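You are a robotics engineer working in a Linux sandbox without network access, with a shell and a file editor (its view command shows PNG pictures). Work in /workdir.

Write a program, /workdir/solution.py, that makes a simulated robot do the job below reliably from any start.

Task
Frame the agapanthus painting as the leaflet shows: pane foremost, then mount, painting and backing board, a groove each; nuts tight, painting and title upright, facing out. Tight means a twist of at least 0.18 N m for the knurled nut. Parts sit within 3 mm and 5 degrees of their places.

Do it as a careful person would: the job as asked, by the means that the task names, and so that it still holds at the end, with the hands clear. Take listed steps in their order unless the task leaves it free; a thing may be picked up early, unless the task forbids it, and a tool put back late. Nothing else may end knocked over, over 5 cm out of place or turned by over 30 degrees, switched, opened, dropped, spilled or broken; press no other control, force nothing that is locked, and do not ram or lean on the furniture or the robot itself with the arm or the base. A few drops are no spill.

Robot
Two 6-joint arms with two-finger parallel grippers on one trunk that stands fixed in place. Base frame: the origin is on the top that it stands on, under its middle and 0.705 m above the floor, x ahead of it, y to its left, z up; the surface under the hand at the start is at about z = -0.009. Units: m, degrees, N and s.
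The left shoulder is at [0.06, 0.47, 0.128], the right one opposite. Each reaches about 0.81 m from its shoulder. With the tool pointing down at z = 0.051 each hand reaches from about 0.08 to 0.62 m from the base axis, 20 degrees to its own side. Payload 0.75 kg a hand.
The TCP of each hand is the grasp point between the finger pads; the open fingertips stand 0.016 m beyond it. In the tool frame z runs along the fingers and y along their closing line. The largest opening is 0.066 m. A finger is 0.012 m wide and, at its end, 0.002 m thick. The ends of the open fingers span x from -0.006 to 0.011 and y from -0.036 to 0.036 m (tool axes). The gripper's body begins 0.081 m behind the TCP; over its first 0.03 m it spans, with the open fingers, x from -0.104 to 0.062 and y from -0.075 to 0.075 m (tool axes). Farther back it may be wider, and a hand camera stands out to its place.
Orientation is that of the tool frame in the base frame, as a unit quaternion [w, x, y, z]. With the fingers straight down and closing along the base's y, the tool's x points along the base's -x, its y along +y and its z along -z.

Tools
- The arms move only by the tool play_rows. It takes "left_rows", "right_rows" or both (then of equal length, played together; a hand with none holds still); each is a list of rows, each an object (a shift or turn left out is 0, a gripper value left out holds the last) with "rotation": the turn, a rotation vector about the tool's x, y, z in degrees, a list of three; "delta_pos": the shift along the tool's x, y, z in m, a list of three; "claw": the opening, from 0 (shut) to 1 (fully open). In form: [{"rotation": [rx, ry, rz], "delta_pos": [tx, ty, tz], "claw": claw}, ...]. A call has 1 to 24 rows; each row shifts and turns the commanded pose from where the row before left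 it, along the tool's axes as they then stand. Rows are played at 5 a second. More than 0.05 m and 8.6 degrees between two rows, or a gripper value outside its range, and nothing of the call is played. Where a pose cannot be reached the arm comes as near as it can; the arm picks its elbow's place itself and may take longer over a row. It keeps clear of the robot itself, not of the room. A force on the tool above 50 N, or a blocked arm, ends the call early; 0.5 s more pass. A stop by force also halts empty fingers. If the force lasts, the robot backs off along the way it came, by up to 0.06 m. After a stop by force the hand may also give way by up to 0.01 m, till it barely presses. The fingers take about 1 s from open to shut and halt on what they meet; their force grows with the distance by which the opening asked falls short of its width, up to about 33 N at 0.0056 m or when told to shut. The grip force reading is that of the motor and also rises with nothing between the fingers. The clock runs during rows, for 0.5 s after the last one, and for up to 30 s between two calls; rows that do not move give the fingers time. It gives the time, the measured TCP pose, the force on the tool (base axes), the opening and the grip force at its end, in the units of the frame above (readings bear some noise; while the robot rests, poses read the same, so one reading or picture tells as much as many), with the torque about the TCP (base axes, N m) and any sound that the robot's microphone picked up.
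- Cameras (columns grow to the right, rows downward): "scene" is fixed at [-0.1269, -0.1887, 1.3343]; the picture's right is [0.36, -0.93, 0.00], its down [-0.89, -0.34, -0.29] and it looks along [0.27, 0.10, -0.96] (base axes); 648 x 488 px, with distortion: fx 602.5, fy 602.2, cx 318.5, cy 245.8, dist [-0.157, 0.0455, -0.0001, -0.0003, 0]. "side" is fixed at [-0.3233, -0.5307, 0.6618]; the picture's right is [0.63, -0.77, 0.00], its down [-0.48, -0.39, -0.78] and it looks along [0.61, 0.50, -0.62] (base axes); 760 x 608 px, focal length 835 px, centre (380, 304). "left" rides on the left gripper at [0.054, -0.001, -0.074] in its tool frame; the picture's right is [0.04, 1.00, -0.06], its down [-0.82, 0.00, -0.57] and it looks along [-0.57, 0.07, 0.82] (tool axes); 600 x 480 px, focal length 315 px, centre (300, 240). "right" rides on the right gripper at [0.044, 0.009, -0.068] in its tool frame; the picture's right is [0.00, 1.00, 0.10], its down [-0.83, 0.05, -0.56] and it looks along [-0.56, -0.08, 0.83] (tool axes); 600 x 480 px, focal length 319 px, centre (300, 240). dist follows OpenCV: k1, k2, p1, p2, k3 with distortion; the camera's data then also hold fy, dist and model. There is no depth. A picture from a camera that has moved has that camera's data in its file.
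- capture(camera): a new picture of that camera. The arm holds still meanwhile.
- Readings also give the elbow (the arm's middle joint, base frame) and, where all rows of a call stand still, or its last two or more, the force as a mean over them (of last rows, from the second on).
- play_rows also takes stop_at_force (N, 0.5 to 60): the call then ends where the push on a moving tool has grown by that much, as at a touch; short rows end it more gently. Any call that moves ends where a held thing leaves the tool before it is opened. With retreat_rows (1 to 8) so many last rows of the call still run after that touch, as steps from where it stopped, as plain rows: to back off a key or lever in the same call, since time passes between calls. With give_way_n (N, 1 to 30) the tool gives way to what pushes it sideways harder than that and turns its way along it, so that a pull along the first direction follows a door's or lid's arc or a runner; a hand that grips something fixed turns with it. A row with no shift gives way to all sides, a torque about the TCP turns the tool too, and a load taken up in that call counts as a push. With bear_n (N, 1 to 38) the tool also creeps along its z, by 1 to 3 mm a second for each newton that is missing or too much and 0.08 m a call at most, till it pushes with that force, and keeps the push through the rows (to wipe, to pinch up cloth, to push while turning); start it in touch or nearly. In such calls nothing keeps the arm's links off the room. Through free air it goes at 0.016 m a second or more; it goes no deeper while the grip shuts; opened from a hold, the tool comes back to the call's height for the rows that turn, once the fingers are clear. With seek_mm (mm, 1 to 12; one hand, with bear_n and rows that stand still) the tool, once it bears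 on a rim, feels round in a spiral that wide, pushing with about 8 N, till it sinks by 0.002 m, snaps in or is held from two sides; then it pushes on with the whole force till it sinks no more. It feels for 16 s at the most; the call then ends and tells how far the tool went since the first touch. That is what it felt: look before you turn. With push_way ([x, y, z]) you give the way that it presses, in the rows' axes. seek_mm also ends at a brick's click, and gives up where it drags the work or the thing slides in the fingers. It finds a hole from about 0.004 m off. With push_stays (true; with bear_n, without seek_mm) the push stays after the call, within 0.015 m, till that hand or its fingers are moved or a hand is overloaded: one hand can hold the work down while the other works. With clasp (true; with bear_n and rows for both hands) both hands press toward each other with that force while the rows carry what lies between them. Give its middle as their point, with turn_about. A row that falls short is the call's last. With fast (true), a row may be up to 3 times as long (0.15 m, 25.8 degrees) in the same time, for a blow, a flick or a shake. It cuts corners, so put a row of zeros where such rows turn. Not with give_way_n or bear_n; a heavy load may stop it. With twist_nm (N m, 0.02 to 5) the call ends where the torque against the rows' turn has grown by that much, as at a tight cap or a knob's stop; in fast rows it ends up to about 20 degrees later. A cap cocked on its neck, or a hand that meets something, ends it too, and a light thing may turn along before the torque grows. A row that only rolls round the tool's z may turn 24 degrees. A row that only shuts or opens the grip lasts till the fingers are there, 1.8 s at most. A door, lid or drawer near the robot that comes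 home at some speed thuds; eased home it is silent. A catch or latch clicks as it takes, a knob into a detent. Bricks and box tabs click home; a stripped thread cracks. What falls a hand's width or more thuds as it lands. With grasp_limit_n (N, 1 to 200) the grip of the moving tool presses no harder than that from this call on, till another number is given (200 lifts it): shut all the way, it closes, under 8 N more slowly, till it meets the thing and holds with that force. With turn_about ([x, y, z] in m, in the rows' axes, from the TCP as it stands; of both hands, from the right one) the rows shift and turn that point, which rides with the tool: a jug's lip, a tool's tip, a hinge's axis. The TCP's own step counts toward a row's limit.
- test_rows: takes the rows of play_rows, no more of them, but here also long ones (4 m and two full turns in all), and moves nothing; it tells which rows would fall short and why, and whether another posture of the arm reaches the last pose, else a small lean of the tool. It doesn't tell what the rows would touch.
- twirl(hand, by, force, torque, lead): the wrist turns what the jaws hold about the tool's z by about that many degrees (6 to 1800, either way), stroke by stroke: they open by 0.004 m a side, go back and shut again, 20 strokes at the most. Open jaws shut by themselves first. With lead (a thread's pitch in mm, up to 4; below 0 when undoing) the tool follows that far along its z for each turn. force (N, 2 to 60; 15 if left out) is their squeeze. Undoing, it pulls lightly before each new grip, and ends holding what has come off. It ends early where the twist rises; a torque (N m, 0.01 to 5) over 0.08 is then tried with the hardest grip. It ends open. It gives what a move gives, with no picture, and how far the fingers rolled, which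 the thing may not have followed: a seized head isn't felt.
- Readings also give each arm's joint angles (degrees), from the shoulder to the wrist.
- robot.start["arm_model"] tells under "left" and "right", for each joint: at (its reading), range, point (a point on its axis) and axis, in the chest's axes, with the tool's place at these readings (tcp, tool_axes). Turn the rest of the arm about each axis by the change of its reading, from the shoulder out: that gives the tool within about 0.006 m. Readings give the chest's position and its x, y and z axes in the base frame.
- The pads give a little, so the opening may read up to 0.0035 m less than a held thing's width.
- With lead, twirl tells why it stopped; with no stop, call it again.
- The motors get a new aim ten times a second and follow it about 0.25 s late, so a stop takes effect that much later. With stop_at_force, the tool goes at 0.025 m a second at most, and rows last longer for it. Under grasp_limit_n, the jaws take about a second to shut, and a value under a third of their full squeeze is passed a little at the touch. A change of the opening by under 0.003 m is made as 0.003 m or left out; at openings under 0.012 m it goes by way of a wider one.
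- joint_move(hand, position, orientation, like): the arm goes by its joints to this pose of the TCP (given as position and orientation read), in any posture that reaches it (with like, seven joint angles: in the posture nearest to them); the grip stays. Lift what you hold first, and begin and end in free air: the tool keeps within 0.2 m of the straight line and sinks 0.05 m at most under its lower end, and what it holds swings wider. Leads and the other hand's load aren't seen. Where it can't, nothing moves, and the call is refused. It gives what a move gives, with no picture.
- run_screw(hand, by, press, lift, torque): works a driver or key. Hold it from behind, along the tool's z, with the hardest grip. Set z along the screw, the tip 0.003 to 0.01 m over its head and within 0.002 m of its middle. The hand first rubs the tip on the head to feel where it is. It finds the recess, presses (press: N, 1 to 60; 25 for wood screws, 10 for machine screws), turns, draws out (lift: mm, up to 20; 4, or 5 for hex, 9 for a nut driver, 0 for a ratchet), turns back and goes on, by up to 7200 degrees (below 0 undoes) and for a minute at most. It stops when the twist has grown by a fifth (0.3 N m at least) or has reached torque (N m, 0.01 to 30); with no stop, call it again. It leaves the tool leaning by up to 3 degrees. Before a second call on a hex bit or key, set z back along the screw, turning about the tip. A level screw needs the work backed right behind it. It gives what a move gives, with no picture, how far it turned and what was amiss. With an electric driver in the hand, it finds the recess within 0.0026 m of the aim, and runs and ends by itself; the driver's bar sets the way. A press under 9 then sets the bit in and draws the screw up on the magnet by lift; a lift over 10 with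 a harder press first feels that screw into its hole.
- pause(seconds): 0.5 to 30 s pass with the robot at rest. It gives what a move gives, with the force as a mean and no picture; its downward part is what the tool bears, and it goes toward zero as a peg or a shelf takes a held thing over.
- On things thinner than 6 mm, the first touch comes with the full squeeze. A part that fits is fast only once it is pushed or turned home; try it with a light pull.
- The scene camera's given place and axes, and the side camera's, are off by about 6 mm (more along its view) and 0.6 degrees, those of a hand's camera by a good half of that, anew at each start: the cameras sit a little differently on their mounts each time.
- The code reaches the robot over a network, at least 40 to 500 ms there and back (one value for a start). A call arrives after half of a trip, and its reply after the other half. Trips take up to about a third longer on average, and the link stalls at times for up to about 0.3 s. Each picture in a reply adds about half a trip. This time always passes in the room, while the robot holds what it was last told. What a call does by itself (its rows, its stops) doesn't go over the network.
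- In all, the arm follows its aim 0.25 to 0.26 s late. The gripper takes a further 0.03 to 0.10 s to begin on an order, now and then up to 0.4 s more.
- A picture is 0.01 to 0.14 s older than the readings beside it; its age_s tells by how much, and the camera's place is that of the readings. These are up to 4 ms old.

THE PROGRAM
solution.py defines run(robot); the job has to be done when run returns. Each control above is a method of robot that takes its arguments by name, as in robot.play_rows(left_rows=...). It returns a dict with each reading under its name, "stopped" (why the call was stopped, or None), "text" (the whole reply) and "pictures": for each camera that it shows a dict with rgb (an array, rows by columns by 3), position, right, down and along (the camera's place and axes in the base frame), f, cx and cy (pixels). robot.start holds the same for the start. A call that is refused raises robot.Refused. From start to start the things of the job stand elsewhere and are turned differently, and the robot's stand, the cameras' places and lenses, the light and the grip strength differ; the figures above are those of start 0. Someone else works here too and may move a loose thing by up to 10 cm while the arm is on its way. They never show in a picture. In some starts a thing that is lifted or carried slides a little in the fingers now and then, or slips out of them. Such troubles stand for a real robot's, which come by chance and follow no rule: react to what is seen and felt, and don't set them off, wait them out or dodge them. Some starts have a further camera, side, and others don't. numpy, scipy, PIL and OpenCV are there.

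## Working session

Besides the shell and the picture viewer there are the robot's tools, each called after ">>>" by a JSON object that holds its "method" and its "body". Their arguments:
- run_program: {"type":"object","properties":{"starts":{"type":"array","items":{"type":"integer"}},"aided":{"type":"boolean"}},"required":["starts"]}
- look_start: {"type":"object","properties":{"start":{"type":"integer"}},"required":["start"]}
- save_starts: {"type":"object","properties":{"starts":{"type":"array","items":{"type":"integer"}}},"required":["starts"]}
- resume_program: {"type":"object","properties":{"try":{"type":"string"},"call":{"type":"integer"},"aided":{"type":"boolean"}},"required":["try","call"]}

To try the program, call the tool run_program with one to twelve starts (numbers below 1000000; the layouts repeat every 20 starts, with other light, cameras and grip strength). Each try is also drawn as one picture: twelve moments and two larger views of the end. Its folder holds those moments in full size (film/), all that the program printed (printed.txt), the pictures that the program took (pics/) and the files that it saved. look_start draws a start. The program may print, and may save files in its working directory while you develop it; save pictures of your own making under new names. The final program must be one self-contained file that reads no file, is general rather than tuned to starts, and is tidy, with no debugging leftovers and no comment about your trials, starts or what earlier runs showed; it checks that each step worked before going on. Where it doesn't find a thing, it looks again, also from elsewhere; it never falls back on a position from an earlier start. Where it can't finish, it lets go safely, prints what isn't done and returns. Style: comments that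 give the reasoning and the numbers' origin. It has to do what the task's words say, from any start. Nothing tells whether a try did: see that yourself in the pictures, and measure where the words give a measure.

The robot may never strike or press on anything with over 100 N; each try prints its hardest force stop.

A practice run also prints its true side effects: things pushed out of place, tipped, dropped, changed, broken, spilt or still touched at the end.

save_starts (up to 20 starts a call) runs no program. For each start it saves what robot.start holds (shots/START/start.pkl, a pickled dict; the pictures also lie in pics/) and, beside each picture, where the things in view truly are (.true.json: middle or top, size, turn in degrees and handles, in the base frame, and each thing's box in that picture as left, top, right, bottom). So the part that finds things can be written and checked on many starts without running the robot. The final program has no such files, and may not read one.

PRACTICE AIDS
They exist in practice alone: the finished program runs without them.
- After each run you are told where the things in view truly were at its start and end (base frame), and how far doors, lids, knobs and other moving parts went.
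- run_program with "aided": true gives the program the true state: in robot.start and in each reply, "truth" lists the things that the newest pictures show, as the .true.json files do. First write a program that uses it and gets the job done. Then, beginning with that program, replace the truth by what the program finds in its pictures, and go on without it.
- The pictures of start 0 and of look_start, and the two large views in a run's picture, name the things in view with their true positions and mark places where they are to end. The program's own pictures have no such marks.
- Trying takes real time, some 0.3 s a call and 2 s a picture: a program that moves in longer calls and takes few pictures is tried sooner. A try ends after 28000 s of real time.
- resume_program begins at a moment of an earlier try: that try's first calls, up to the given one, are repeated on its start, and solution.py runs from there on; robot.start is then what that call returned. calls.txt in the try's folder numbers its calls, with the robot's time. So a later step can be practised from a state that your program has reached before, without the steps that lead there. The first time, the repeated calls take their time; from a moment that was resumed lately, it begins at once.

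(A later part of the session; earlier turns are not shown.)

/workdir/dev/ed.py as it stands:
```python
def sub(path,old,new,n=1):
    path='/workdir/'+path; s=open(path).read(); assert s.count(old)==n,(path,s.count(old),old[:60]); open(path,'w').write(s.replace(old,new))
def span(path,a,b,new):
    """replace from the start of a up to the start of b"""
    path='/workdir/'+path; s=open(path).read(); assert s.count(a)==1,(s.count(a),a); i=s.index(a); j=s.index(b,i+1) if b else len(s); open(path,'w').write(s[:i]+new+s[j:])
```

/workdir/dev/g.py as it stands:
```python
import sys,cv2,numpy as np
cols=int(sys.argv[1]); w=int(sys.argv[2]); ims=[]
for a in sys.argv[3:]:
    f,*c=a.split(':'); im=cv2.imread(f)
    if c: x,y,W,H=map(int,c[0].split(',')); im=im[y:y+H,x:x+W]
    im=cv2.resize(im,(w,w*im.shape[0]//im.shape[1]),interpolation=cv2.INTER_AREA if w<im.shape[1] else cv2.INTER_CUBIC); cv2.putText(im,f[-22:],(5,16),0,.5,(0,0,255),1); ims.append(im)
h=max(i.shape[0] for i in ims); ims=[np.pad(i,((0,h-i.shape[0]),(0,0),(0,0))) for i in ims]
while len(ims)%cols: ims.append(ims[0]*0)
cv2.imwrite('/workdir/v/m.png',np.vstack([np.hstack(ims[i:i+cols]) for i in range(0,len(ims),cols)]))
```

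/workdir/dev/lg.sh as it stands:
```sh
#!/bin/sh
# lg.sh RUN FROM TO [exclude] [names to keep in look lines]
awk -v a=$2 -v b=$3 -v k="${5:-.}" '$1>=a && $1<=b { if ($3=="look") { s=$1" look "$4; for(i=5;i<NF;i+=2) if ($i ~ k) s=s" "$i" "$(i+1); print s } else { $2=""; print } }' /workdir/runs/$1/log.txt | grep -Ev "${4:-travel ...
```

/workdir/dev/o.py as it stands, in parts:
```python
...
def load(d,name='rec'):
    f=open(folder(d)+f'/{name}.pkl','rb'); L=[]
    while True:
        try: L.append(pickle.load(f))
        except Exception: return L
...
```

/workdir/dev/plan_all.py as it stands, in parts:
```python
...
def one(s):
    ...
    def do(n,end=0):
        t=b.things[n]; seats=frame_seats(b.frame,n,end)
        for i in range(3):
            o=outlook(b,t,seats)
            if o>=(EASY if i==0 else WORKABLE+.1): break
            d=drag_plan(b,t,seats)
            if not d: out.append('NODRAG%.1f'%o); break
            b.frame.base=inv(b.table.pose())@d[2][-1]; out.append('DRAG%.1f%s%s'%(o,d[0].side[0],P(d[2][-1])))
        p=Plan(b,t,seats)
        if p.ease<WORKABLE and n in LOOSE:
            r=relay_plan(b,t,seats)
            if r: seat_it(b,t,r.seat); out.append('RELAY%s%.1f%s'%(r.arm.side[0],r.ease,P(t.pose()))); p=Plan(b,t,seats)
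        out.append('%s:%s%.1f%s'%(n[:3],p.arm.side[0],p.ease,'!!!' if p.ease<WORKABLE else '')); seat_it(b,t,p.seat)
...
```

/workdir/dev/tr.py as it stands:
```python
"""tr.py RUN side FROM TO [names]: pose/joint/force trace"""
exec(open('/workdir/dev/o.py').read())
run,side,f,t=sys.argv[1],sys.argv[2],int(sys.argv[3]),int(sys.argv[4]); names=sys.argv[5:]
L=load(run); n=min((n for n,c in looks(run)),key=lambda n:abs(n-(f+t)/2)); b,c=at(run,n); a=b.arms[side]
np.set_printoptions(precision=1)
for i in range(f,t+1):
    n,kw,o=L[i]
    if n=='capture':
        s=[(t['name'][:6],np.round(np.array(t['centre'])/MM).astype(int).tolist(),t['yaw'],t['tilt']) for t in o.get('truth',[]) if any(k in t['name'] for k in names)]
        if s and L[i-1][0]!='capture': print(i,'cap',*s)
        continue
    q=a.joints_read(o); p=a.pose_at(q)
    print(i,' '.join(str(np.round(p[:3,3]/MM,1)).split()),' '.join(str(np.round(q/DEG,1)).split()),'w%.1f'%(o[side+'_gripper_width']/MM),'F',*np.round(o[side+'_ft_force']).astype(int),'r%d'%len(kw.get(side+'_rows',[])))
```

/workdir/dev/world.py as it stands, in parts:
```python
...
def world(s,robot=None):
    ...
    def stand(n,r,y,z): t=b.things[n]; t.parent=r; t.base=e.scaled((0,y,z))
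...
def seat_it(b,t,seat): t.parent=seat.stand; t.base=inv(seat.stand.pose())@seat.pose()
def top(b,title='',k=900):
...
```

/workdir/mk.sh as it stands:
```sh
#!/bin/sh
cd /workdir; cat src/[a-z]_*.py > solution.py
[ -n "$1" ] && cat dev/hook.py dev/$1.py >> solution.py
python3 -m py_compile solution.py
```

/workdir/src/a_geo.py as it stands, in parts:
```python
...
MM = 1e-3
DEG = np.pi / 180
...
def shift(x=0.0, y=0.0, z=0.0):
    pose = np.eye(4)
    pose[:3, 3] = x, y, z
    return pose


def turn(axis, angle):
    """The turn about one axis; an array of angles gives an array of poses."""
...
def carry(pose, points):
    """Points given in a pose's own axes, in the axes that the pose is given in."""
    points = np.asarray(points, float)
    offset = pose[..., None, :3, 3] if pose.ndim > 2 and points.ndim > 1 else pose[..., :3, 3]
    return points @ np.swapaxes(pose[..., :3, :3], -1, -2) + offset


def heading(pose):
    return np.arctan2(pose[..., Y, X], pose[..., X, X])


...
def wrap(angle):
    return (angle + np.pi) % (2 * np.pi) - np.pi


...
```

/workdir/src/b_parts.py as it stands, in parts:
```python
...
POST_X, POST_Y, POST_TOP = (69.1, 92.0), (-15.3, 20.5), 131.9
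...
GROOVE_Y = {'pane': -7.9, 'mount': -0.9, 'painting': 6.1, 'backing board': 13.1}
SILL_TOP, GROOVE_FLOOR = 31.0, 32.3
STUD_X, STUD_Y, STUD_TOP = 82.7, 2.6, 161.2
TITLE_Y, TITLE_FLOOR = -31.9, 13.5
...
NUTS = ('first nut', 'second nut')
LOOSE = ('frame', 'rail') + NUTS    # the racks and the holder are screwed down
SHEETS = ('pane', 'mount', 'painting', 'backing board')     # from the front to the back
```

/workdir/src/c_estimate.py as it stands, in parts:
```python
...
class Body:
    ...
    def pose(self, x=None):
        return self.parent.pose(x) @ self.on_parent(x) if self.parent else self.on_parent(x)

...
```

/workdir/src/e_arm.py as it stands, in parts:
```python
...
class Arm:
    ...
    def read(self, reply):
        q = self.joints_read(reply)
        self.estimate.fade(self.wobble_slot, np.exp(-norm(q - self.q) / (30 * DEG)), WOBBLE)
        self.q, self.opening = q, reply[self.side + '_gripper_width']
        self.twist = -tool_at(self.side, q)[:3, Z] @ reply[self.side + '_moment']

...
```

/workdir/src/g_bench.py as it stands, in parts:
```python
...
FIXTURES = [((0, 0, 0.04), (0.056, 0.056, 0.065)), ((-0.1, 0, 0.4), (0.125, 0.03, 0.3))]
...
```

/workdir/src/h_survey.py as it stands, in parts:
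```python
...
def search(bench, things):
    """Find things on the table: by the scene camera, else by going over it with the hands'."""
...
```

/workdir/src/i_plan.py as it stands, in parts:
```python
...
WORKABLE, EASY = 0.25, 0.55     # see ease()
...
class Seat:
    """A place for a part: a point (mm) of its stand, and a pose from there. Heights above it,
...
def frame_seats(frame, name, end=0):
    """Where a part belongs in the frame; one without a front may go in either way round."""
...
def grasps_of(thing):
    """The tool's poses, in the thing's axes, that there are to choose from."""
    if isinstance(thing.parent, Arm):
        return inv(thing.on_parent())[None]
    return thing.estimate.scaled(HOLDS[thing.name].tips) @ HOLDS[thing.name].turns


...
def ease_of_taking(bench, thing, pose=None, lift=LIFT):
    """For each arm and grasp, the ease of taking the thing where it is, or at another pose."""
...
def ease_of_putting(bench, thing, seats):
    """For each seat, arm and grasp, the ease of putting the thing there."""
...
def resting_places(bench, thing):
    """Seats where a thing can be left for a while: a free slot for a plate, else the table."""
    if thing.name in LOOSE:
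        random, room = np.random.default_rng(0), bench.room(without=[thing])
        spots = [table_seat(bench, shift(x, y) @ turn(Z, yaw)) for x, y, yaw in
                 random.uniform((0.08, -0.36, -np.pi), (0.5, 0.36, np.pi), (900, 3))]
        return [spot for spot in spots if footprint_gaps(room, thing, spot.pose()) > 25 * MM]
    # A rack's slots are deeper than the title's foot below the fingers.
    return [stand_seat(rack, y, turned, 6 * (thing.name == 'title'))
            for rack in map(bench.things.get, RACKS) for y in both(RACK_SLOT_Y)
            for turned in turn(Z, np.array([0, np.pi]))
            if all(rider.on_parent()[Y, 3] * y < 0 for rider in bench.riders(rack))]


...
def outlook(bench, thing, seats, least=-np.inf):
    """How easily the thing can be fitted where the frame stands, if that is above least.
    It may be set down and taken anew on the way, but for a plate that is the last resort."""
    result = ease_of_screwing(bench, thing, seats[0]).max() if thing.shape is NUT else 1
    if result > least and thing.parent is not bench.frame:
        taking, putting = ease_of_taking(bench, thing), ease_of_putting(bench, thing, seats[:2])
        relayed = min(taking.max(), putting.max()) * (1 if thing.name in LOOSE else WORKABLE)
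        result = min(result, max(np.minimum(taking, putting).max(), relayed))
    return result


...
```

```bash
cd /workdir && sed -i 's/if p.ease<WORKABLE and n in LOOSE:/if p.ease<WORKABLE:/' dev/plan_all.py && OMP_NUM_THREADS=1 python3 dev/plan_all.py 8 13
cat > dev/sum.sh <<'E'
#!/bin/sh
# sum.sh RUNPREFIX: troubles etc. per start
for d in /workdir/runs/$1*; do echo "## $(basename $d)"; grep -E "!!!!!|DONE|DRAG|SOUND|STOP|RELAY|cpu" $d/log.txt | sed 's/  */ /g; s/ calls [0-9.]*s//; s,; the commanded pose.*,,; s/^ //; s/!!!!! TROUBLE/!!/; s/play_rows stopped //; s/__init__ PLAN//' | awk '{ $2=""; if ($3=="DONE") printf "%s:%s@%s ", substr($4,1,4),$NF,$1; else print "\n  " substr($0,1,140) }' | grep -v '^$'; done
E
cat > dev/judge.py <<'E'
"""judge.py RUNPREFIX: true final places against the frame (from the last aided truth seen)"""
exec(open('/workdir/dev/o.py').read())
for d in sorted(glob.glob(f'runs/{sys.argv[1]}*')):
    T={}
    for n,kw,o in load(os.path.basename(d)):
        if n=='capture' and any('standing' in t['name'] for t in o.get('truth',[])):
            F=[t for t in o['truth'] if 'standing' in t['name']][0]; s=np.array([F['size'][0]/.22]*2+[F['size'][2]/.1612])
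            P=shift(*F['centre'][:2],F['centre'][2]-F['size'][2]/2)@turn(Z,F['yaw']*DEG)
            for t in o['truth']:
                c=carry(inv(P),t['centre'])/MM; nm=t['name']
                k=[k for k in ('pane','mount','painting','backing board','rail','title','nut') if k in nm]
                if not k: continue
                k=k[0]
                want=(0,GROOVE_Y[k],GROOVE_FLOOR+52.5) if k in SHEETS else (0,STUD_Y,POST_TOP+9) if k=='rail' else (0,TITLE_Y,TITLE_FLOOR+12) if k=='title' else (np.sign(c[0])*STUD_X,STUD_Y,POST_TOP+27)
                if k=='nut' and c[2]<50: continue
                T[k+('+-'[int(c[0]<0)] if k=='nut' else '')]=(norm(c-want*s),t['tilt'],wrap((t['yaw']-F['yaw'])*DEG)/DEG)
    print(d[-9:],' '.join('%s %.1f%s%s'%(k[:4],e,'/T%d'%t if t>1 else '','/Y%d'%y if k in('title','painting') and abs(y)>2 else '') for k,(e,t,y) in T.items()))
E
OMP_NUM_THREADS=1 python3 dev/judge.py 027; df -h /workdir | tail -1; du -sh runs
```

```text
 8 (311 -55 110) pan:r1.0 mou:r1.0 pai:l0.7 bac:r0.7 rai:r0.9 fir:r0.9 sec:r0.9 DRAG0.0r(270 -60 127) NODRAG0.2 tit:r-0.4!!! 55s
13 (389 49 63) pan:l1.0 mou:l0.8 pai:l0.7 bac:r0.7 rai:l0.9 fir:l1.0 sec:l1.0 DRAG-0.0l(361 39 44) tit:r0.3 4s
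7_start41 pane 0.8 moun 0.7 pain 1.2 back 0.8 rail 1.2 titl 11.2/T34/Y-2 nut- 1.1 nut+ 0.7
7_start45 pane 0.5 moun 205.5/T97 pain 208.3/T4/Y-177 back 207.3/T3 rail 263.1 titl 257.3/Y-177
7_start48 pane 0.9 moun 1.2 pain 1.0 back 0.1 rail 1.0 titl 2.0/T7 nut- 0.9 nut+ 1.1
7_start49 pane 0.5 moun 1.0 pain 0.6 back 1.2 rail 1.3 titl 0.3 nut+ 1.7 nut- 0.6
/dev/vda        252G  5.8G   76G   8% /
3.4G	runs
```

```bash
cd /workdir && cat > /tmp/a.py <<'E'
exec(open('/workdir/dev/world.py').read())
b=world(8)
for n in SHEETS+('rail',): seat_it(b,b.things[n],frame_seats(b.frame,n)[0])
for n,e in zip(NUTS,(1,-1)): seat_it(b,b.things[n],frame_seats(b.frame,n,e)[0])
t=b.things['title']; seats=frame_seats(b.frame,'title'); G=grasps_of(t)
def show(name,E):
    for a in range(2):
        print(name,'lr'[a],' | '.join(' '.join('%d:%.1f'%(-60+3*i,v) for i,v in enumerate(r) if v>0 and i%2==0) for r in E[a].reshape(4,-1)))
show('take',ease_of_taking(b,t))
for p in ((270,-60,127),(256,-75,100)):
    b.frame.base=shift(p[0]*MM,p[1]*MM)@turn(Z,p[2]*DEG); show('put',ease_of_putting(b,t,seats)[0])
for s in resting_places(b,t)[4:]: print(s.stand.name,s.point,heading(s.turned)); show(' there',ease_of_taking(b,t,s.pose()))
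cv2.imwrite('v/m.png',top(b))
E
OMP_NUM_THREADS=1 python3 /tmp/a.py | grep -v 'l  |  |  | $' | sed 's/:0\./:./g; s/:1\.0//g'
```

```text
take r -48:.3 -42:.8 -36:.8 -30:.9 -24:.9 -18:.9 -12:.7 -6:.2 | 6:.4 12:.9 18:.9 24:.9 30:.9 36:.7 | -54:.1 -48:.6 -42 -36 -30 -24 -18:.9 -12:.7 -6:.2 | 6:.4 12:.9 18 24 30 36 42:.2
put l 30:.0 36:.1 | -48:.4 -42:.7 -36:.2 | 30:.0 36:.1 | -48:.5 -42:.9 -36:.5 -30:.2 -24:.1
put r 30:.0 |  | 30:.0 | -24:.1
put r  | -42:.4 -36:.2 |  | -42:.5 -36:.5 -30:.2 -24:.1
right rack [  0.  -45.3   5. ] 0.0
 there r  |  | -54:.1 -48:.4 -42:.5 -36:.5 -30:.6 -24:.6 -18:.6 -12:.6 -6:.6 0:.6 6:.6 12:.6 18:.6 24:.6 30:.3 | -36:.1 -30:.5 -24:.6 -18:.6 -12:.6 -6:.6 0:.6 6:.6 12:.6 18:.6 24:.6 30:.6 36:.5 42:.5 48:.4
right rack [  0.  -45.3   5. ] 3.141592653589793
 there r  |  | -36:.1 -30:.5 -24:.6 -18:.6 -12:.6 -6:.6 0:.6 6:.6 12:.6 18:.6 24:.6 30:.6 36:.5 42:.5 48:.4 | -54:.1 -48:.4 -42:.5 -36:.5 -30:.6 -24:.6 -18:.6 -12:.6 -6:.6 0:.6 6:.6 12:.6 18:.6 24:.6 30:.3
right rack [ 0.  45.3  5. ] 0.0
 there r  |  | -54:.2 -48:.4 -42:.5 -36:.5 -30:.6 -24:.6 -18:.6 -12:.6 -6:.6 0:.6 6:.6 12:.6 18:.6 24:.6 30:.6 36:.5 42:.5 | -54:.1 -48:.4 -42:.5 -36:.5 -30:.6 -24:.6 -18:.6 -12:.6 -6:.6 0:.6 6:.6 12:.6 18:.6 24:.6 30:.6 36:.5 42:.5 48:.4
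right rack [ 0.  45.3  5. ] 3.141592653589793
 there r  |  | -54:.1 -48:.4 -42:.5 -36:.5 -30:.6 -24:.6 -18:.6 -12:.6 -6:.6 0:.6 6:.6 12:.6 18:.6 24:.6 30:.6 36:.5 42:.5 48:.4 | -54:.2 -48:.4 -42:.5 -36:.5 -30:.6 -24:.6 -18:.6 -12:.6 -6:.6 0:.6 6:.6 12:.6 18:.6 24:.6 30:.6 36:.5 42:.5
```

```bash
cd /workdir && cat > /tmp/e.py <<'E'
exec(open('/workdir/dev/ed.py').read())
P='src/i_plan.py'
sub(P,'''        relayed = min(taking.max(), putting.max()) * (1 if thing.name in LOOSE else WORKABLE)
        result = min(result, max(np.minimum(taking, putting).max(), relayed))
''','''        if thing.name in LOOSE:
            return min(result, taking.max(), putting.max())
        relayed = 0.4 * np.minimum(taking.max(1, keepdims=True), putting).max()
        result = min(result, max(np.minimum(taking, putting).max(), relayed))
''')
E
python3 /tmp/e.py; OMP_NUM_THREADS=1 python3 dev/plan_all.py 8 13; ./mk.sh t_all
```

```text
 8 (311 -55 110) pan:r1.0 mou:r1.0 pai:l0.7 bac:r0.7 rai:r0.9 fir:r0.9 sec:r0.9 DRAG0.1r(228 -86 101) RELAYr1.0(316 -308 -90) tit:r0.5 22s
13 (389 49 63) pan:l1.0 mou:l0.8 pai:l0.7 bac:r0.7 rai:l0.9 fir:l1.0 sec:l1.0 DRAG-0.6l(361 39 44) tit:r0.3 4s
```

>>> {"method": "run_program", "body": {"starts": [140,141,142,143,144,145,146,147,148,150], "aided": true}}

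```text
start 140: the program ran to its end; ended at 389 s after 174 calls; force stops 0; side effects: none; picture: runs/032_start140/film.png
truly, at the start (base frame, m): standing frame middle [0.329, 0.005, 0.072], turned -89.0 degrees; acrylic pane middle [0.265, 0.241, 0.049], turned -91.0 degrees; blue window mount middle [0.259, -0.235, 0.049], turned -91.0 degrees; agapanthus painting middle [0.355, 0.239, 0.049], turned -91.0 degrees; backing board middle [0.339, -0.237, 0.049], turned -91.0 degrees; top rail middle [0.196, 0.031, 0.0], turned -83.0 degrees; title plate middle [0.193, -0.234, 0.007], turned -91.0 degrees; knurled nut middle [0.083, 0.004, 0.0], turned 54.0 degrees; knurled nut middle [0.103, -0.188, 0.0], turned -159.0 degrees; framing leaflet middle [0.552, -0.088, 0.122], turned -100.0 degrees
truly, at the end (base frame, m): standing frame middle [0.329, 0.005, 0.072], turned -89.0 degrees; acrylic pane middle [0.321, 0.005, 0.076], turned -89.0 degrees; blue window mount middle [0.328, 0.005, 0.076], turned -89.0 degrees; agapanthus painting middle [0.341, 0.006, 0.076], turned -89.0 degrees; backing board middle [0.339, -0.237, 0.049], turned -91.0 degrees; top rail middle [0.196, 0.031, 0.0], turned -83.0 degrees; title plate middle [0.193, -0.234, 0.007], turned -91.0 degrees; knurled nut middle [0.083, 0.004, 0.0], turned 54.0 degrees; knurled nut middle [0.103, -0.188, 0.0], turned -159.0 degrees
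painting: no hand can bring the painting to its place
painting: no hand can bring the painting to its place
painting: no hand can bring the painting to its place
painting: no hand can bring the painting to its place
painting: no hand can bring the painting to its place
painting: no hand can bring the painting to its place
painting: no hand can bring the painting to its place
painting: no hand can bring the painting to its place
painting: no hand can bring the painting to its place
Stopped: the painting could not be fitted
Not done: painting, backing board, rail, first nut, second nut, title

start 141: the program ran to its end; ended at 1512 s after 718 calls; force stops 0; side effects: none; picture: runs/032_start141/film.png
truly, at the start (base frame, m): standing frame middle [0.402, 0.023, 0.085], turned -90.0 degrees; acrylic pane middle [0.377, 0.239, 0.059], turned -97.0 degrees; blue window mount middle [0.325, -0.221, 0.059], turned -97.0 degrees; agapanthus painting middle [0.469, 0.228, 0.059], turned -97.0 degrees; backing board middle [0.408, -0.231, 0.059], turned -97.0 degrees; top rail middle [0.248, 0.023, 0.006], turned -22.0 degrees; title plate middle [0.247, -0.212, 0.013], turned -97.0 degrees; knurled nut middle [0.501, 0.323, 0.006], turned 174.0 degrees; knurled nut middle [0.505, -0.078, 0.006], turned 153.0 degrees; framing leaflet middle [0.693, 0.052, 0.132], turned -101.0 degrees
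truly, at the end (base frame, m): standing frame middle [0.4, 0.014, 0.085], turned -86.0 degrees; acrylic pane middle [0.393, 0.013, 0.089], turned -86.0 degrees; blue window mount middle [0.399, 0.014, 0.089], turned -86.0 degrees; agapanthus painting middle [0.406, 0.014, 0.089], turned -86.0 degrees; backing board middle [0.413, 0.015, 0.089], turned -86.0 degrees; top rail middle [0.403, 0.014, 0.152], turned 94.0 degrees; title plate middle [0.369, 0.012, 0.024], turned -87.0 degrees; knurled nut middle [0.398, 0.095, 0.172], turned 174.0 degrees; knurled nut middle [0.408, -0.066, 0.172], turned -129.0 degrees
rail: the rail is not seen where it was
The painting is framed.

start 142: the program ran to its end; ended at 2751 s after 1467 calls; force stops 0; side effects: none; picture: runs/032_start142/film.png
truly, at the start (base frame, m): standing frame middle [0.404, 0.057, 0.071], turned -72.0 degrees; acrylic pane middle [0.326, 0.335, 0.049], turned -89.0 degrees; blue window mount middle [0.335, -0.171, 0.049], turned -89.0 degrees; agapanthus painting middle [0.414, 0.337, 0.049], turned -89.0 degrees; backing board middle [0.424, -0.169, 0.049], turned -89.0 degrees; top rail middle [0.248, 0.158, 0.002], turned -76.0 degrees; title plate middle [0.267, -0.172, 0.009], turned -89.0 degrees; knurled nut middle [0.123, 0.036, 0.002], turned 10.0 degrees; knurled nut middle [0.184, 0.02, 0.002], turned 15.0 degrees; framing leaflet middle [0.638, 0.189, 0.136], turned -102.0 degrees
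truly, at the end (base frame, m): standing frame middle [0.376, 0.024, 0.071], turned -89.0 degrees; acrylic pane middle [0.369, 0.025, 0.075], turned -89.0 degrees; blue window mount middle [0.375, 0.024, 0.075], turned -89.0 degrees; agapanthus painting middle [0.382, 0.025, 0.075], turned -89.0 degrees; backing board middle [0.389, 0.025, 0.075], turned -89.0 degrees; top rail middle [0.379, 0.025, 0.13], turned 91.0 degrees; title plate middle [0.345, 0.023, 0.019], turned -89.0 degrees; knurled nut middle [0.377, 0.105, 0.147], turned -82.0 degrees; knurled nut middle [0.38, -0.057, 0.147], turned 20.0 degrees
pane: the pane does not go in
pane: the pane does not go in
pane: the pane does not go in
pane: the pane does not go in
first nut: the frame is not seen where it was
first nut: the frame is not seen where it was
The painting is framed.

start 143: the program ran to its end; ended at 798 s after 265 calls; force stops 0; side effects: none; picture: runs/032_start143/film.png
truly, at the start (base frame, m): standing frame middle [0.285, 0.052, 0.077], turned -122.0 degrees; acrylic pane middle [0.239, 0.295, 0.054], turned -92.0 degrees; blue window mount middle [0.228, -0.167, 0.054], turned -92.0 degrees; agapanthus painting middle [0.326, 0.292, 0.054], turned -92.0 degrees; backing board middle [0.312, -0.169, 0.054], turned -92.0 degrees; top rail middle [0.119, 0.076, 0.006], turned 92.0 degrees; title plate middle [0.144, -0.164, 0.013], turned -92.0 degrees; knurled nut middle [0.046, 0.269, 0.006], turned -166.0 degrees; knurled nut middle [0.167, -0.296, 0.006], turned 5.0 degrees; framing leaflet middle [0.564, 0.038, 0.13], turned -96.0 degrees
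truly, at the end (base frame, m): standing frame middle [0.285, 0.052, 0.077], turned -122.0 degrees; acrylic pane middle [0.278, 0.056, 0.081], turned -122.0 degrees; blue window mount middle [0.284, 0.053, 0.081], turned -122.0 degrees; agapanthus painting middle [0.29, 0.048, 0.081], turned -122.0 degrees; backing board middle [0.312, -0.169, 0.054], turned -92.0 degrees; top rail middle [0.119, 0.076, 0.006], turned 92.0 degrees; title plate middle [0.144, -0.164, 0.013], turned -92.0 degrees; knurled nut middle [0.046, 0.269, 0.006], turned -166.0 degrees; knurled nut middle [0.167, -0.296, 0.006], turned 5.0 degrees
backing board: no hand can bring the backing board to its place
backing board: no hand can bring the backing board to its place
backing board: no hand can bring the backing board to its place
backing board: no hand can bring the backing board to its place
backing board: no hand can bring the backing board to its place
backing board: no hand can bring the backing board to its place
backing board: no hand can bring the backing board to its place
backing board: no hand can bring the backing board to its place
backing board: no hand can bring the backing board to its place
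backing board: no hand can bring the backing board to its place
Stopped: the backing board could not be fitted
Not done: backing board, rail, first nut, second nut, title

start 144: the program ran to its end; ended at 1909 s after 1074 calls; force stops 0; side effects: none; picture: runs/032_start144/film.png
truly, at the start (base frame, m): standing frame middle [0.452, 0.136, 0.077], turned -78.0 degrees; acrylic pane middle [0.332, 0.369, 0.054], turned -85.0 degrees; blue window mount middle [0.372, -0.099, 0.054], turned -85.0 degrees; agapanthus painting middle [0.429, 0.377, 0.054], turned -85.0 degrees; backing board middle [0.463, -0.092, 0.054], turned -85.0 degrees; top rail middle [0.121, 0.118, 0.007], turned 86.0 degrees; title plate middle [0.298, -0.105, 0.014], turned -85.0 degrees; knurled nut middle [0.248, 0.421, 0.007], turned -101.0 degrees; knurled nut middle [0.594, -0.111, 0.007], turned 42.0 degrees
truly, at the end (base frame, m): standing frame middle [0.249, 0.1, 0.077], turned -78.0 degrees; acrylic pane middle [0.241, 0.098, 0.081], turned -78.0 degrees; blue window mount middle [0.248, 0.1, 0.081], turned -78.0 degrees; agapanthus painting middle [0.255, 0.101, 0.081], turned -78.0 degrees; backing board middle [0.262, 0.103, 0.081], turned -78.0 degrees; top rail middle [0.25, 0.101, 0.136], turned 102.0 degrees; title plate middle [0.217, 0.093, 0.024], turned -78.0 degrees; knurled nut middle [0.233, 0.184, 0.153], turned 174.0 degrees; knurled nut middle [0.269, 0.017, 0.153], turned -33.0 degrees
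pane: the pane does not go in
the left arm finds no clear way
The painting is framed.

start 145: the program ran to its end; ended at 322 s after 148 calls; force stops 0; side effects: none; picture: runs/032_start145/film.png
truly, at the start (base frame, m): standing frame middle [0.301, 0.018, 0.066], turned 83.0 degrees; acrylic pane middle [0.315, -0.199, 0.045], turned -96.0 degrees; blue window mount middle [0.23, -0.19, 0.046], turned -96.0 degrees; agapanthus painting middle [0.365, 0.213, 0.045], turned -96.0 degrees; backing board middle [0.274, 0.223, 0.045], turned -96.0 degrees; top rail middle [0.11, 0.151, 0.002], turned -54.0 degrees; title plate middle [0.167, -0.183, 0.008], turned -96.0 degrees; knurled nut middle [0.153, -0.097, 0.002], turned -41.0 degrees; knurled nut middle [0.375, -0.047, 0.002], turned -147.0 degrees; framing leaflet middle [0.535, -0.099, 0.119], turned -97.0 degrees
truly, at the end (base frame, m): standing frame middle [0.301, 0.018, 0.066], turned 83.0 degrees; acrylic pane middle [0.308, 0.017, 0.07], turned -97.0 degrees; blue window mount middle [0.301, 0.019, 0.07], turned -97.0 degrees; agapanthus painting middle [0.365, 0.213, 0.045], turned -96.0 degrees; backing board middle [0.274, 0.223, 0.045], turned -96.0 degrees; top rail middle [0.11, 0.151, 0.002], turned -54.0 degrees; title plate middle [0.167, -0.183, 0.008], turned -96.0 degrees; knurled nut middle [0.153, -0.097, 0.002], turned -41.0 degrees; knurled nut middle [0.375, -0.047, 0.002], turned -147.0 degrees
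painting: no hand can bring the painting to its place
painting: no hand can bring the painting to its place
painting: no hand can bring the painting to its place
painting: no hand can bring the painting to its place
painting: no hand can bring the painting to its place
painting: no hand can bring the painting to its place
painting: no hand can bring the painting to its place
painting: no hand can bring the painting to its place
painting: no hand can bring the painting to its place
painting: no hand can bring the painting to its place
Stopped: the painting could not be fitted
Not done: painting, backing board, rail, first nut, second nut, title

start 146: the program ran to its end; ended at 1795 s after 892 calls; force stops 0; side effects: the hand isn't clear of frame glass; picture: runs/032_start146/film.png
truly, at the start (base frame, m): standing frame middle [0.189, 0.148, 0.072], turned -180.0 degrees; acrylic pane middle [0.267, 0.303, 0.05], turned -90.0 degrees; blue window mount middle [0.26, -0.17, 0.05], turned -90.0 degrees; agapanthus painting middle [0.35, 0.302, 0.05], turned -90.0 degrees; backing board middle [0.348, -0.171, 0.05], turned -90.0 degrees; top rail middle [0.27, 0.004, 0.004], turned 21.0 degrees; title plate middle [0.201, -0.17, 0.01], turned -90.0 degrees; knurled nut middle [0.12, -0.024, 0.004], turned -35.0 degrees; knurled nut middle [0.109, -0.245, 0.004], turned 60.0 degrees; framing leaflet middle [0.548, 0.055, 0.128], turned -80.0 degrees
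truly, at the end (base frame, m): standing frame middle [0.24, 0.044, 0.072], turned -118.0 degrees; acrylic pane middle [0.232, 0.048, 0.076], turned -118.0 degrees; blue window mount middle [0.239, 0.045, 0.076], turned -118.0 degrees; agapanthus painting middle [0.245, 0.042, 0.076], turned -118.0 degrees; backing board middle [0.251, 0.039, 0.076], turned 62.0 degrees; top rail middle [0.242, 0.043, 0.131], turned 62.0 degrees; title plate middle [0.213, 0.058, 0.02], turned -118.0 degrees; knurled nut middle [0.28, 0.113, 0.148], turned -158.0 degrees; knurled nut middle [0.204, -0.028, 0.148], turned -74.0 degrees; framing leaflet middle [0.548, 0.055, 0.128], turned -80.0 degrees
the right arm finds no clear way
The painting is framed.

start 147: the program ran to its end; ended at 1956 s after 906 calls; force stops 0; side effects: none; picture: runs/032_start147/film.png
truly, at the start (base frame, m): standing frame middle [0.367, 0.034, 0.062], turned 66.0 degrees; acrylic pane middle [0.308, 0.255, 0.042], turned -92.0 degrees; blue window mount middle [0.297, -0.178, 0.042], turned -92.0 degrees; agapanthus painting middle [0.4, 0.253, 0.042], turned -92.0 degrees; backing board middle [0.382, -0.18, 0.042], turned -92.0 degrees; top rail middle [0.202, 0.088, -0.001], turned 56.0 degrees; title plate middle [0.232, -0.176, 0.006], turned -92.0 degrees; knurled nut middle [0.43, 0.164, -0.001], turned -18.0 degrees; knurled nut middle [0.212, -0.117, -0.001], turned -2.0 degrees; framing leaflet middle [0.641, 0.039, 0.114], turned -90.0 degrees
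truly, at the end (base frame, m): standing frame middle [0.347, 0.027, 0.062], turned 57.0 degrees; acrylic pane middle [0.353, 0.023, 0.065], turned 57.0 degrees; blue window mount middle [0.348, 0.027, 0.065], turned 57.0 degrees; agapanthus painting middle [0.342, 0.03, 0.065], turned 57.0 degrees; backing board middle [0.336, 0.034, 0.065], turned -123.0 degrees; top rail middle [0.345, 0.028, 0.115], turned -123.0 degrees; title plate middle [0.373, 0.011, 0.014], turned 57.0 degrees; knurled nut middle [0.302, -0.039, 0.131], turned -119.0 degrees; knurled nut middle [0.388, 0.096, 0.131], turned -80.0 degrees
title: the title cannot be made out over its place
title: the title cannot be made out over its place
The painting is framed.

start 148: the program ran to its end; ended at 749 s after 396 calls; force stops 0; side effects: frame glass is still touched; picture: runs/032_start148/film.png
truly, at the start (base frame, m): standing frame middle [0.311, -0.055, 0.074], turned 110.0 degrees; acrylic pane middle [0.314, -0.309, 0.052], turned -90.0 degrees; blue window mount middle [0.234, -0.308, 0.052], turned -90.0 degrees; agapanthus painting middle [0.321, 0.146, 0.052], turned -90.0 degrees; backing board middle [0.233, 0.146, 0.052], turned -90.0 degrees; top rail middle [0.054, -0.125, 0.006], turned -3.0 degrees; title plate middle [0.167, -0.308, 0.013], turned -90.0 degrees; knurled nut middle [0.2, -0.117, 0.006], turned 110.0 degrees; knurled nut middle [0.08, -0.176, 0.006], turned 60.0 degrees
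truly, at the end (base frame, m): standing frame middle [0.311, -0.055, 0.074], turned 110.0 degrees; acrylic pane middle [0.294, -0.575, 0.265], turned -31.0 degrees; blue window mount middle [0.234, -0.308, 0.052], turned -90.0 degrees; agapanthus painting middle [0.321, 0.146, 0.052], turned -90.0 degrees; backing board middle [0.233, 0.146, 0.052], turned -90.0 degrees; top rail middle [0.054, -0.125, 0.006], turned -3.0 degrees; title plate middle [0.167, -0.308, 0.013], turned -90.0 degrees; knurled nut middle [0.2, -0.117, 0.006], turned 110.0 degrees; knurled nut middle [0.08, -0.176, 0.006], turned 60.0 degrees
pane: the pane cannot be made out over its place
pane: the right arm does not come to where it is sent
pane: the pane cannot be made out over its place
pane: the pane cannot be made out over its place
pane: the pane cannot be made out over its place
pane: the pane cannot be made out over its place
pane: the pane cannot be made out over its place
pane: the pane cannot be made out over its place
pane: the pane cannot be made out over its place
pane: the pane cannot be made out over its place
Stopped: the pane could not be fitted
Not done: pane, mount, painting, backing board, rail, first nut, second nut, title

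start 150: the program ran to its end; ended at 2678 s after 1023 calls; force stops 0; side effects: none; picture: runs/032_start150/film.png
truly, at the start (base frame, m): standing frame middle [0.386, -0.002, 0.086], turned -104.0 degrees; acrylic pane middle [0.296, 0.238, 0.061], turned -91.0 degrees; blue window mount middle [0.289, -0.227, 0.061], turned -91.0 degrees; agapanthus painting middle [0.388, 0.235, 0.061], turned -91.0 degrees; backing board middle [0.372, -0.229, 0.061], turned -91.0 degrees; top rail middle [0.171, 0.026, 0.008], turned -59.0 degrees; title plate middle [0.206, -0.225, 0.015], turned -91.0 degrees; knurled nut middle [0.449, 0.155, 0.008], turned 8.0 degrees; knurled nut middle [0.523, -0.189, 0.008], turned -72.0 degrees
truly, at the end (base frame, m): standing frame middle [0.386, -0.002, 0.086], turned -104.0 degrees; acrylic pane middle [0.379, 0.0, 0.09], turned -104.0 degrees; blue window mount middle [0.386, -0.001, 0.09], turned -104.0 degrees; agapanthus painting middle [0.392, -0.003, 0.09], turned -104.0 degrees; backing board middle [0.398, -0.005, 0.09], turned -104.0 degrees; top rail middle [0.388, -0.003, 0.152], turned -104.0 degrees; title plate middle [0.206, -0.225, 0.015], turned -91.0 degrees; knurled nut middle [0.449, 0.155, 0.008], turned 8.0 degrees; knurled nut middle [0.517, -0.181, 0.01], turned -73.0 degrees
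mount: the mount does not go in
second nut: the right arm was stopped while lifting: stopped in row 6 (right hand): the held thing left the tool; the commanded pose is now the measured one
second nut: the fingers stood 0.0 mm apart, which is not the width of the second nut
second nut: not to be seen: second nut
second nut: not to be seen: second nut
second nut: not to be seen: second nut
second nut: not to be seen: second nut
second nut: not to be seen: second nut
second nut: not to be seen: second nut
second nut: not to be seen: second nut
second nut: not to be seen: second nut
Stopped: the second nut could not be fitted
Not done: first nut, second nut, title
```

```bash
cd /workdir; sh dev/lg.sh 032_start140 125 175 'travel|settle|=====|no hand' 'fram|pain' | head -50
```

```text
128 look lr fram 92 pain 60
131 look lr fram 89 pain 56
135 look lr fram 78 pain 70
135 measure [-3 2.4 40.6 -3.1 3.2 48] d 0.51 in [1.4 -5.2 -0.2 -3 -0.1 0] (14)
137 nod 10 [-0.9 -0.4 7.5 -0.9 -0.7 6.4] 
140 look lr fram 79 pain 86
143 look lr fram 90 pain 69
143 measure [-4.2 -1 2.9 -4.4 -0.2 -3.5] d 0.40 in [-2.5 -5.9 -4.7 -3.3 2 0.3] (5)
147 nod -5 [-1 -0.1 -4.3 -1 -0.2 -6.3] 
148 nod -9 [-1.9 -0.2 -10.1 -1.9 -0.1 -14] 
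150 look lr fram 83 pain 80
150 measure [0.6 -1 -7.6 0.6 -1.6 -9.1] d 0.57 in [-0.2 -6.9 -0.9 -3.4 1 0] (2)
153 look lr fram 81 pain 71
156 look lr fram 79 pain 61
160 look lr fram 74 pain 66
160 release [0.1 -0.8 -3.3 1.4 -0.1 0] (4)
166 look s fram 83 pain 44
167 look s fram 83 pain 66
168 look s fram 83 pain 66
169 look s fram 82 pain 55
170 look s fram 83 pain 77
171 look s fram 84 pain 77
172 look s fram 82 pain 77
173 look s fram 83 pain 77
174 look s fram 82 pain 77
174 cpu 47
```

```bash
cd /workdir && sh dev/lg.sh 032_start140 0 126 'settle|=====|nod|find|travel|look s' 'fram|pain|moun|pane' | cut -c1-120; python3 dev/g.py 1 1600 runs/032_start140/o123.jpg runs/032_start140/o135.jpg
```

```text
7 look l fram 94 pain 84 pane 81
9 look r fram 90 moun 92
12 look l fram 89 pain 95 pane 99
14 look l fram 80 pain 97 moun 92 pane 36
16 look l fram 88 pain 95 moun 91 pane 80
20 look r fram 79 moun 86 pain 72 pane 60
22 look r fram 88 moun 81
25 look r fram 76 moun 81 pain 75
28 __init__ PLAN pane left ease 1.00 tilt 24 (0)
30 look l pain 99 pane 99
32 look l pain 90 pane 99
37 take w 1.8 (9)
43 look lr fram 85 pain 99 pane 89
43 measure [-3.1 -3.4 34.7 -3.5 -4 44.2] d 0.47 in [-1.6 -0.1 -1.5 0 0.2 0] (2)
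48 look lr fram 80 pain 99 pane 91
48 measure [0.7 0.1 1.9 0.7 -0.1 3.4] d 0.40 in [-1.5 -0.1 -1.2 -0.1 0.1 0] (2)
61 look lr fram 81 pain 99 pane 89
61 measure [0.6 0.1 -9.3 0.6 0.3 -10.6] d 0.48 in [-1.7 -0.6 -1.1 -0.4 0.2 0] (2)
64 look lr fram 89 pain 99 pane 95
68 look lr fram 84 pain 91 pane 99
68 release [0 -0.1 0.1 0.2 0 -0.1] (4)
68 DONE pane miss 0.6
73 __init__ PLAN mount right ease 1.00 tilt 24 (0)
75 look r moun 99
77 look r moun 87
81 take w 1.6 (8)
88 look lr fram 79 moun 86 pane 67
88 measure [5.3 2.2 45.9 5.1 0.9 38.9] d 0.33 in [-1 -0.4 0.2 -0.1 0.3 -0.3] (2)
93 look lr fram 75 moun 86 pane 44
93 measure [-0.1 -0.1 1.8 -0.1 -0.3 2.5] d 0.27 in [-0.9 -0.4 0.1 -0.2 0.4 -0.4] (2)
97 look lr fram 77 moun 79 pane 74
97 measure [0.5 -0.4 -10 0.4 -0.7 -7] d 0.30 in [-0.7 -0.4 -0.1 -0.2 0.5 -0.4] (2)
100 look lr fram 81 moun 76 pane 86
104 look lr fram 78 moun 85 pane 84
104 release [-0.1 0 0.7 0.1 0 -0.2] (4)
104 DONE mount miss 0.8
110 __init__ PLAN painting left ease 0.77 tilt 18 (0)
112 look l pain 81
114 look l pain 91
117 take w 2.2 (7)
123 look lr fram 86 moun 75 pain 67 pane 99
```

View /workdir/v/m.png

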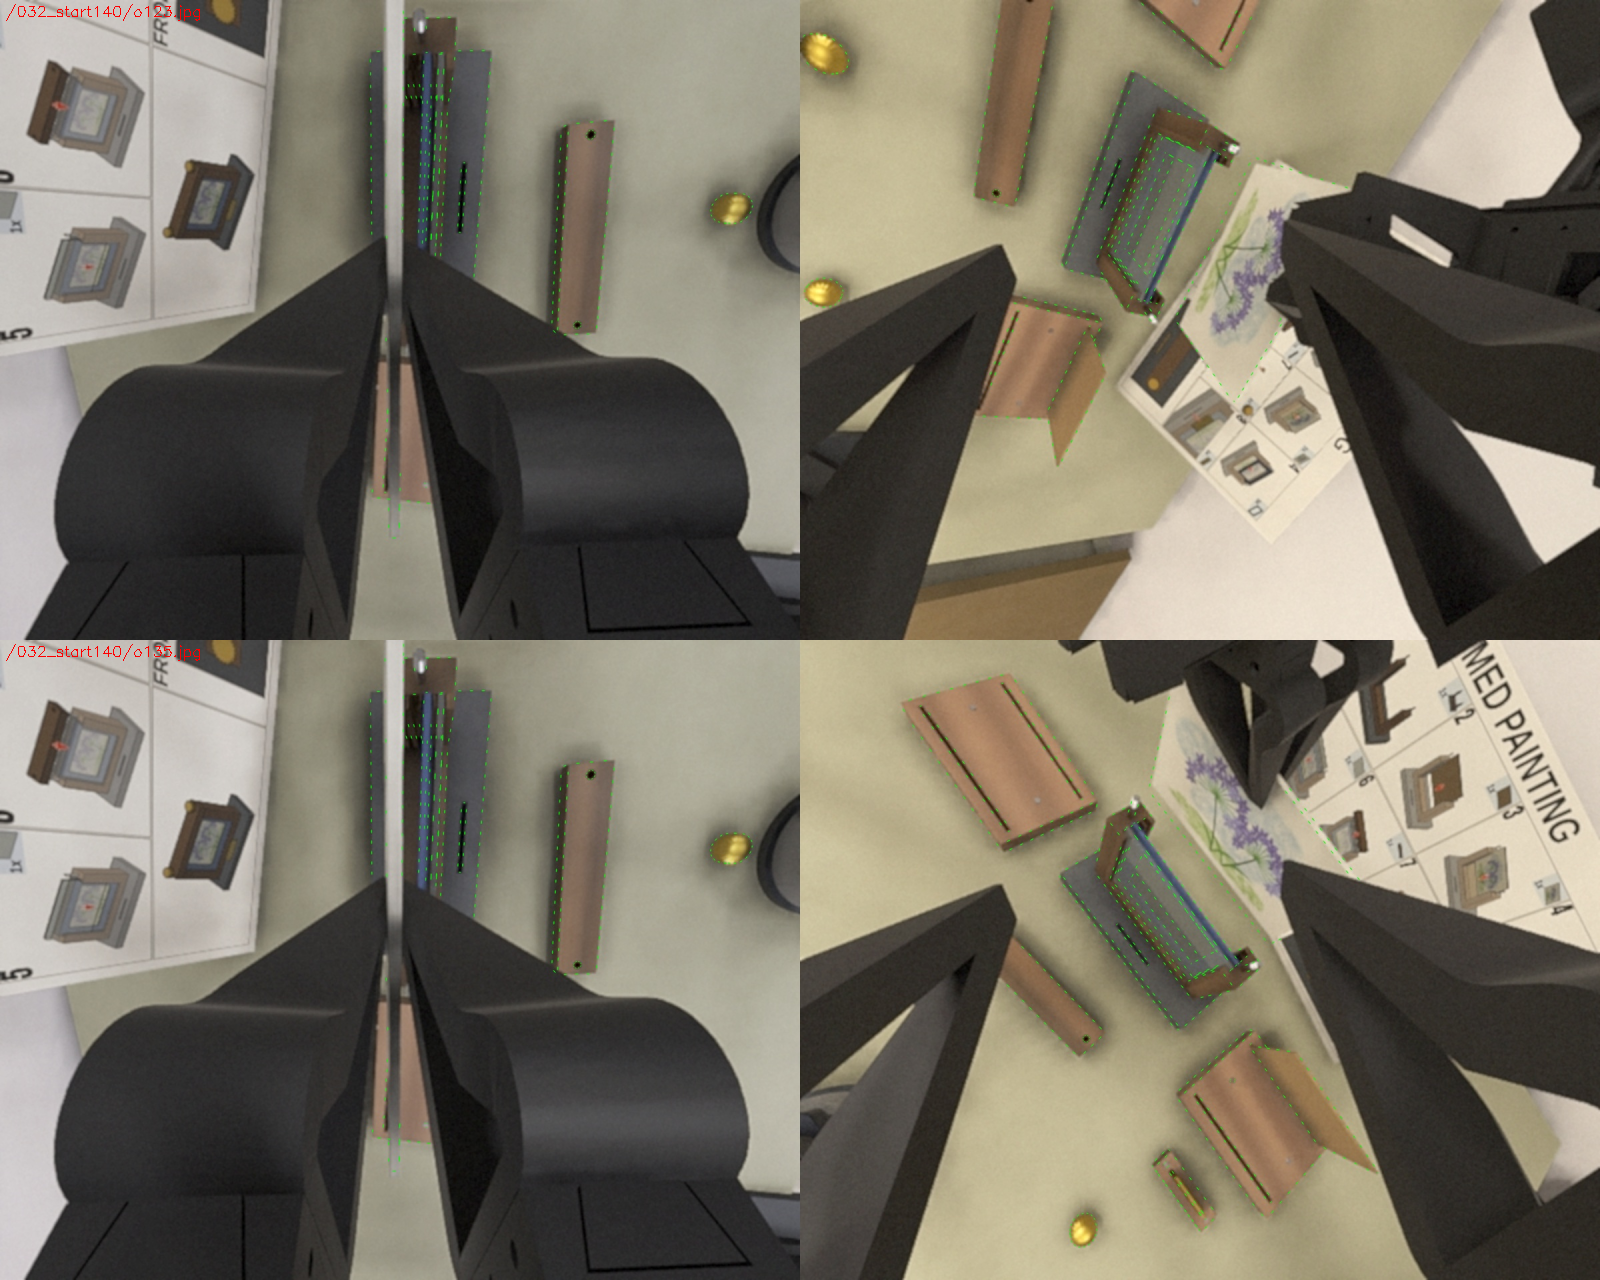

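```bash
cd /workdir && cat > /tmp/a.py <<'E'
import glob,re,numpy as np,collections
np.set_printoptions(precision=2,suppress=True,linewidth=200)
D=collections.defaultdict(list)
for f in sorted(glob.glob('runs/027*/log.txt')+glob.glob('runs/032*/log.txt')):
    cur=None; out=[]
    for l in open(f):
        m=re.search(r'PLAN (\w+).* (left|right) ease',l)
        if m: cur=[m.group(1),m.group(2)[0],-9]
        if ' take w' in l and cur: cur[2]=0
        m=re.search(r'measure .* in \[(.*?)\]',l)
        if m and cur:
            cur[2]+=1
            if cur[2]==2:
                v=np.array(m.group(1).split(),float); D[cur[0]].append(v)
                if cur[0] in('pane','mount','painting','backing'): out.append('%s.%s %.1f %.1f %.1f'%(cur[0][:3],cur[1],v[1],v[3],v[5]))
    print(f[14:17],' | '.join(out))
for k,v in D.items(): v=np.array(v); print(k,len(v),np.median(v,0),1.48*np.median(abs(v-np.median(v,0)),0))
E
python3 /tmp/a.py;  sh dev/lg.sh 032_start142 30 110 'settle|=====|find|travel|look s' 'fram|pane' | cut -c1-120 | head -40
```

```text
41/ pan.l 0.3 0.2 -0.1 | mou.r -0.3 -0.3 -0.3 | pai.l 0.2 -0.0 -0.2 | bac.r -0.2 -0.1 -0.1
45/ pan.r 0.2 0.2 0.0 | mou.r -0.3 0.0 -0.2
48/ pan.r 0.3 0.2 -0.2 | mou.r -0.2 -0.2 -0.1 | pai.l -0.2 -0.3 -0.1 | bac.r -0.1 -0.1 -0.3
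49/ pan.l 0.0 0.0 0.2 | mou.r -0.8 -0.5 0.3 | pai.l -0.4 -0.2 0.2 | bac.r -0.0 0.0 0.2
140 pan.l -0.1 -0.1 0.0 | mou.r -0.4 -0.2 -0.4 | pai.l -5.9 -3.3 0.3
141 pan.l -0.0 0.1 -0.1 | mou.r 0.3 -0.0 0.1 | pai.l -0.2 -0.2 -0.1 | bac.r 0.2 0.2 0.1
142 pan.l 4.4 2.6 0.1 | pan.l -0.1 -0.0 -0.0 | pan.l 0.0 0.0 0.0 | pan.l -0.0 0.0 -0.0 | mou.l -0.4 -0.1 0.0 | pai.l -0.5 -0.3 0.0 | bac.r 0.7 0.4 0.3
143 pan.l -0.1 0.0 0.1 | pan.l -0.0 -0.0 0.1 | pan.l 0.0 0.0 0.1 | mou.r -0.2 -0.1 0.1 | pai.l 0.1 0.0 0.1
144 pan.l 3.5 1.9 0.2 | mou.l -0.6 -0.2 0.1 | pai.l 0.5 0.4 0.3 | bac.r 0.0 0.1 0.2
145 pan.r 0.7 1.9 0.3 | mou.r 0.4 0.3 0.3
146 pan.l -4.4 -2.5 0.0 | pan.l -0.1 -0.1 -0.0 | mou.l 0.3 0.2 0.0 | pai.l 0.1 0.1 -0.0 | bac.l 0.0 0.0 0.1
147 pan.l 0.4 0.5 0.7 | mou.r 0.5 0.4 -0.2 | pai.l 0.3 0.2 0.4 | bac.r -0.1 -0.0 -0.2
148 
150 pan.l 0.6 0.2 0.1 | mou.r -2.9 -1.6 -0.3 | pai.l -0.6 -0.4 0.1 | bac.r 0.9 0.4 -0.4
pane 19 [-0.1  0.   0.4  0.   0.1  0. ] [1.04 0.15 1.18 0.15 0.59 0.15]
mount 13 [-0.2 -0.3  0.2 -0.1  0.   0. ] [1.04 0.44 0.89 0.15 0.59 0.3 ]
painting 11 [-0.4 -0.2  0.  -0.2  0.1  0.1] [0.74 0.44 0.74 0.3  0.3  0.3 ]
backing 9 [ 0.5  0.   0.6  0.  -0.1  0.1] [1.48 0.15 1.33 0.15 0.44 0.3 ]
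rail 9 [ 0.4  0.1  0.2  0.  -0.1  0.1] [0.44 0.15 0.74 0.3  0.44 0.15]
first 8 [-0.2   0.15 -0.25  0.35 -0.3  -0.35] [0.89 0.52 1.26 1.48 1.92 1.7 ]
second 8 [-0.7  -0.1  -0.55  0.15  1.55 -0.2 ] [0.74 0.22 0.74 2.89 3.33 0.96]
title 9 [-0.1  0.2  0.6  0.1  0.1  0. ] [0.3  1.04 0.59 0.74 0.15 0.15]
31 look r fram 89
34 __init__ PLAN pane left ease 1.00 tilt 24 (0)
36 look l pane 82
38 look l pane 94
43 take w 1.9 (9)
50 look lr fram 92 pane 74
50 measure [-1.8 0.3 38.5 -2.1 -0.5 48.7] d 0.46 in [0.7 4.4 0.5 2.5 0.2 0.1] (2)
51 nod 10 [-1.5 1.2 6.7 -1.5 0.8 7.5] 
58 look lr fram 86 pane 63
62 look lr fram 92 pane 70
62 measure [0 -0.2 2.8 0 -0.5 2.5] d 0.22 in [0.8 4.4 0.8 2.6 0.2 0.1] (6)
63 nod -5 [0.5 -0.1 0.7 0.5 -0.1 0.3] 
64 nod 4 [0.6 -0.1 3.2 0.6 0 3.5] 
66 look lr fram 93 pane 79
66 measure [-1.8 -0.1 5.1 -1.8 0 2.9] d 0.22 in [-1.7 4.4 1.5 2.6 1.2 0.1] (2)
69 nod -5 [1.8 0.6 1.7 1.8 0.6 2.4] 
70 nod 4 [1.8 0.4 1.8 1.8 0.8 2.8] 
75 look lr fram 92 pane 81
75 measure [1.3 -0.3 0.7 1.2 0.1 2.7] d 0.24 in [-0.2 4.4 0.8 2.5 0.9 0] (2)
80 nod -5 [0.9 0.2 0.3 0.9 0.3 0.4] 
81 nod 4 [2.2 1.5 2.5 2.2 1.7 4] 
86 look lr fram 92 pane 79
86 measure [1.3 1.2 1.9 1.3 1.1 3.8] d 0.25 in [0.1 4.4 1.1 2.5 0.9 0] (2)
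88 nod -5 [0.7 0.1 0.4 0.7 0.2 2.2] 
89 nod 4 [0.3 -0.1 2.2 0.3 -0.1 4.4] 
91 look lr fram 92 pane 84
91 measure [-0.5 -0.1 2.1 -0.5 -0.2 3.7] d 0.25 in [-0.6 4.4 0.8 2.5 1.1 0] (2)
95 nod -5 [0.4 0.3 0 0.3 0.3 1.5] 
96 nod 4 [0.1 0.4 1.8 0.1 0.6 3.7] 
99 look lr fram 88 pane 78
99 measure [0.6 0.3 1.6 0.6 0.6 2.6] d 0.24 in [-0.3 4.4 0.1 2.5 1.4 0] (2)
```

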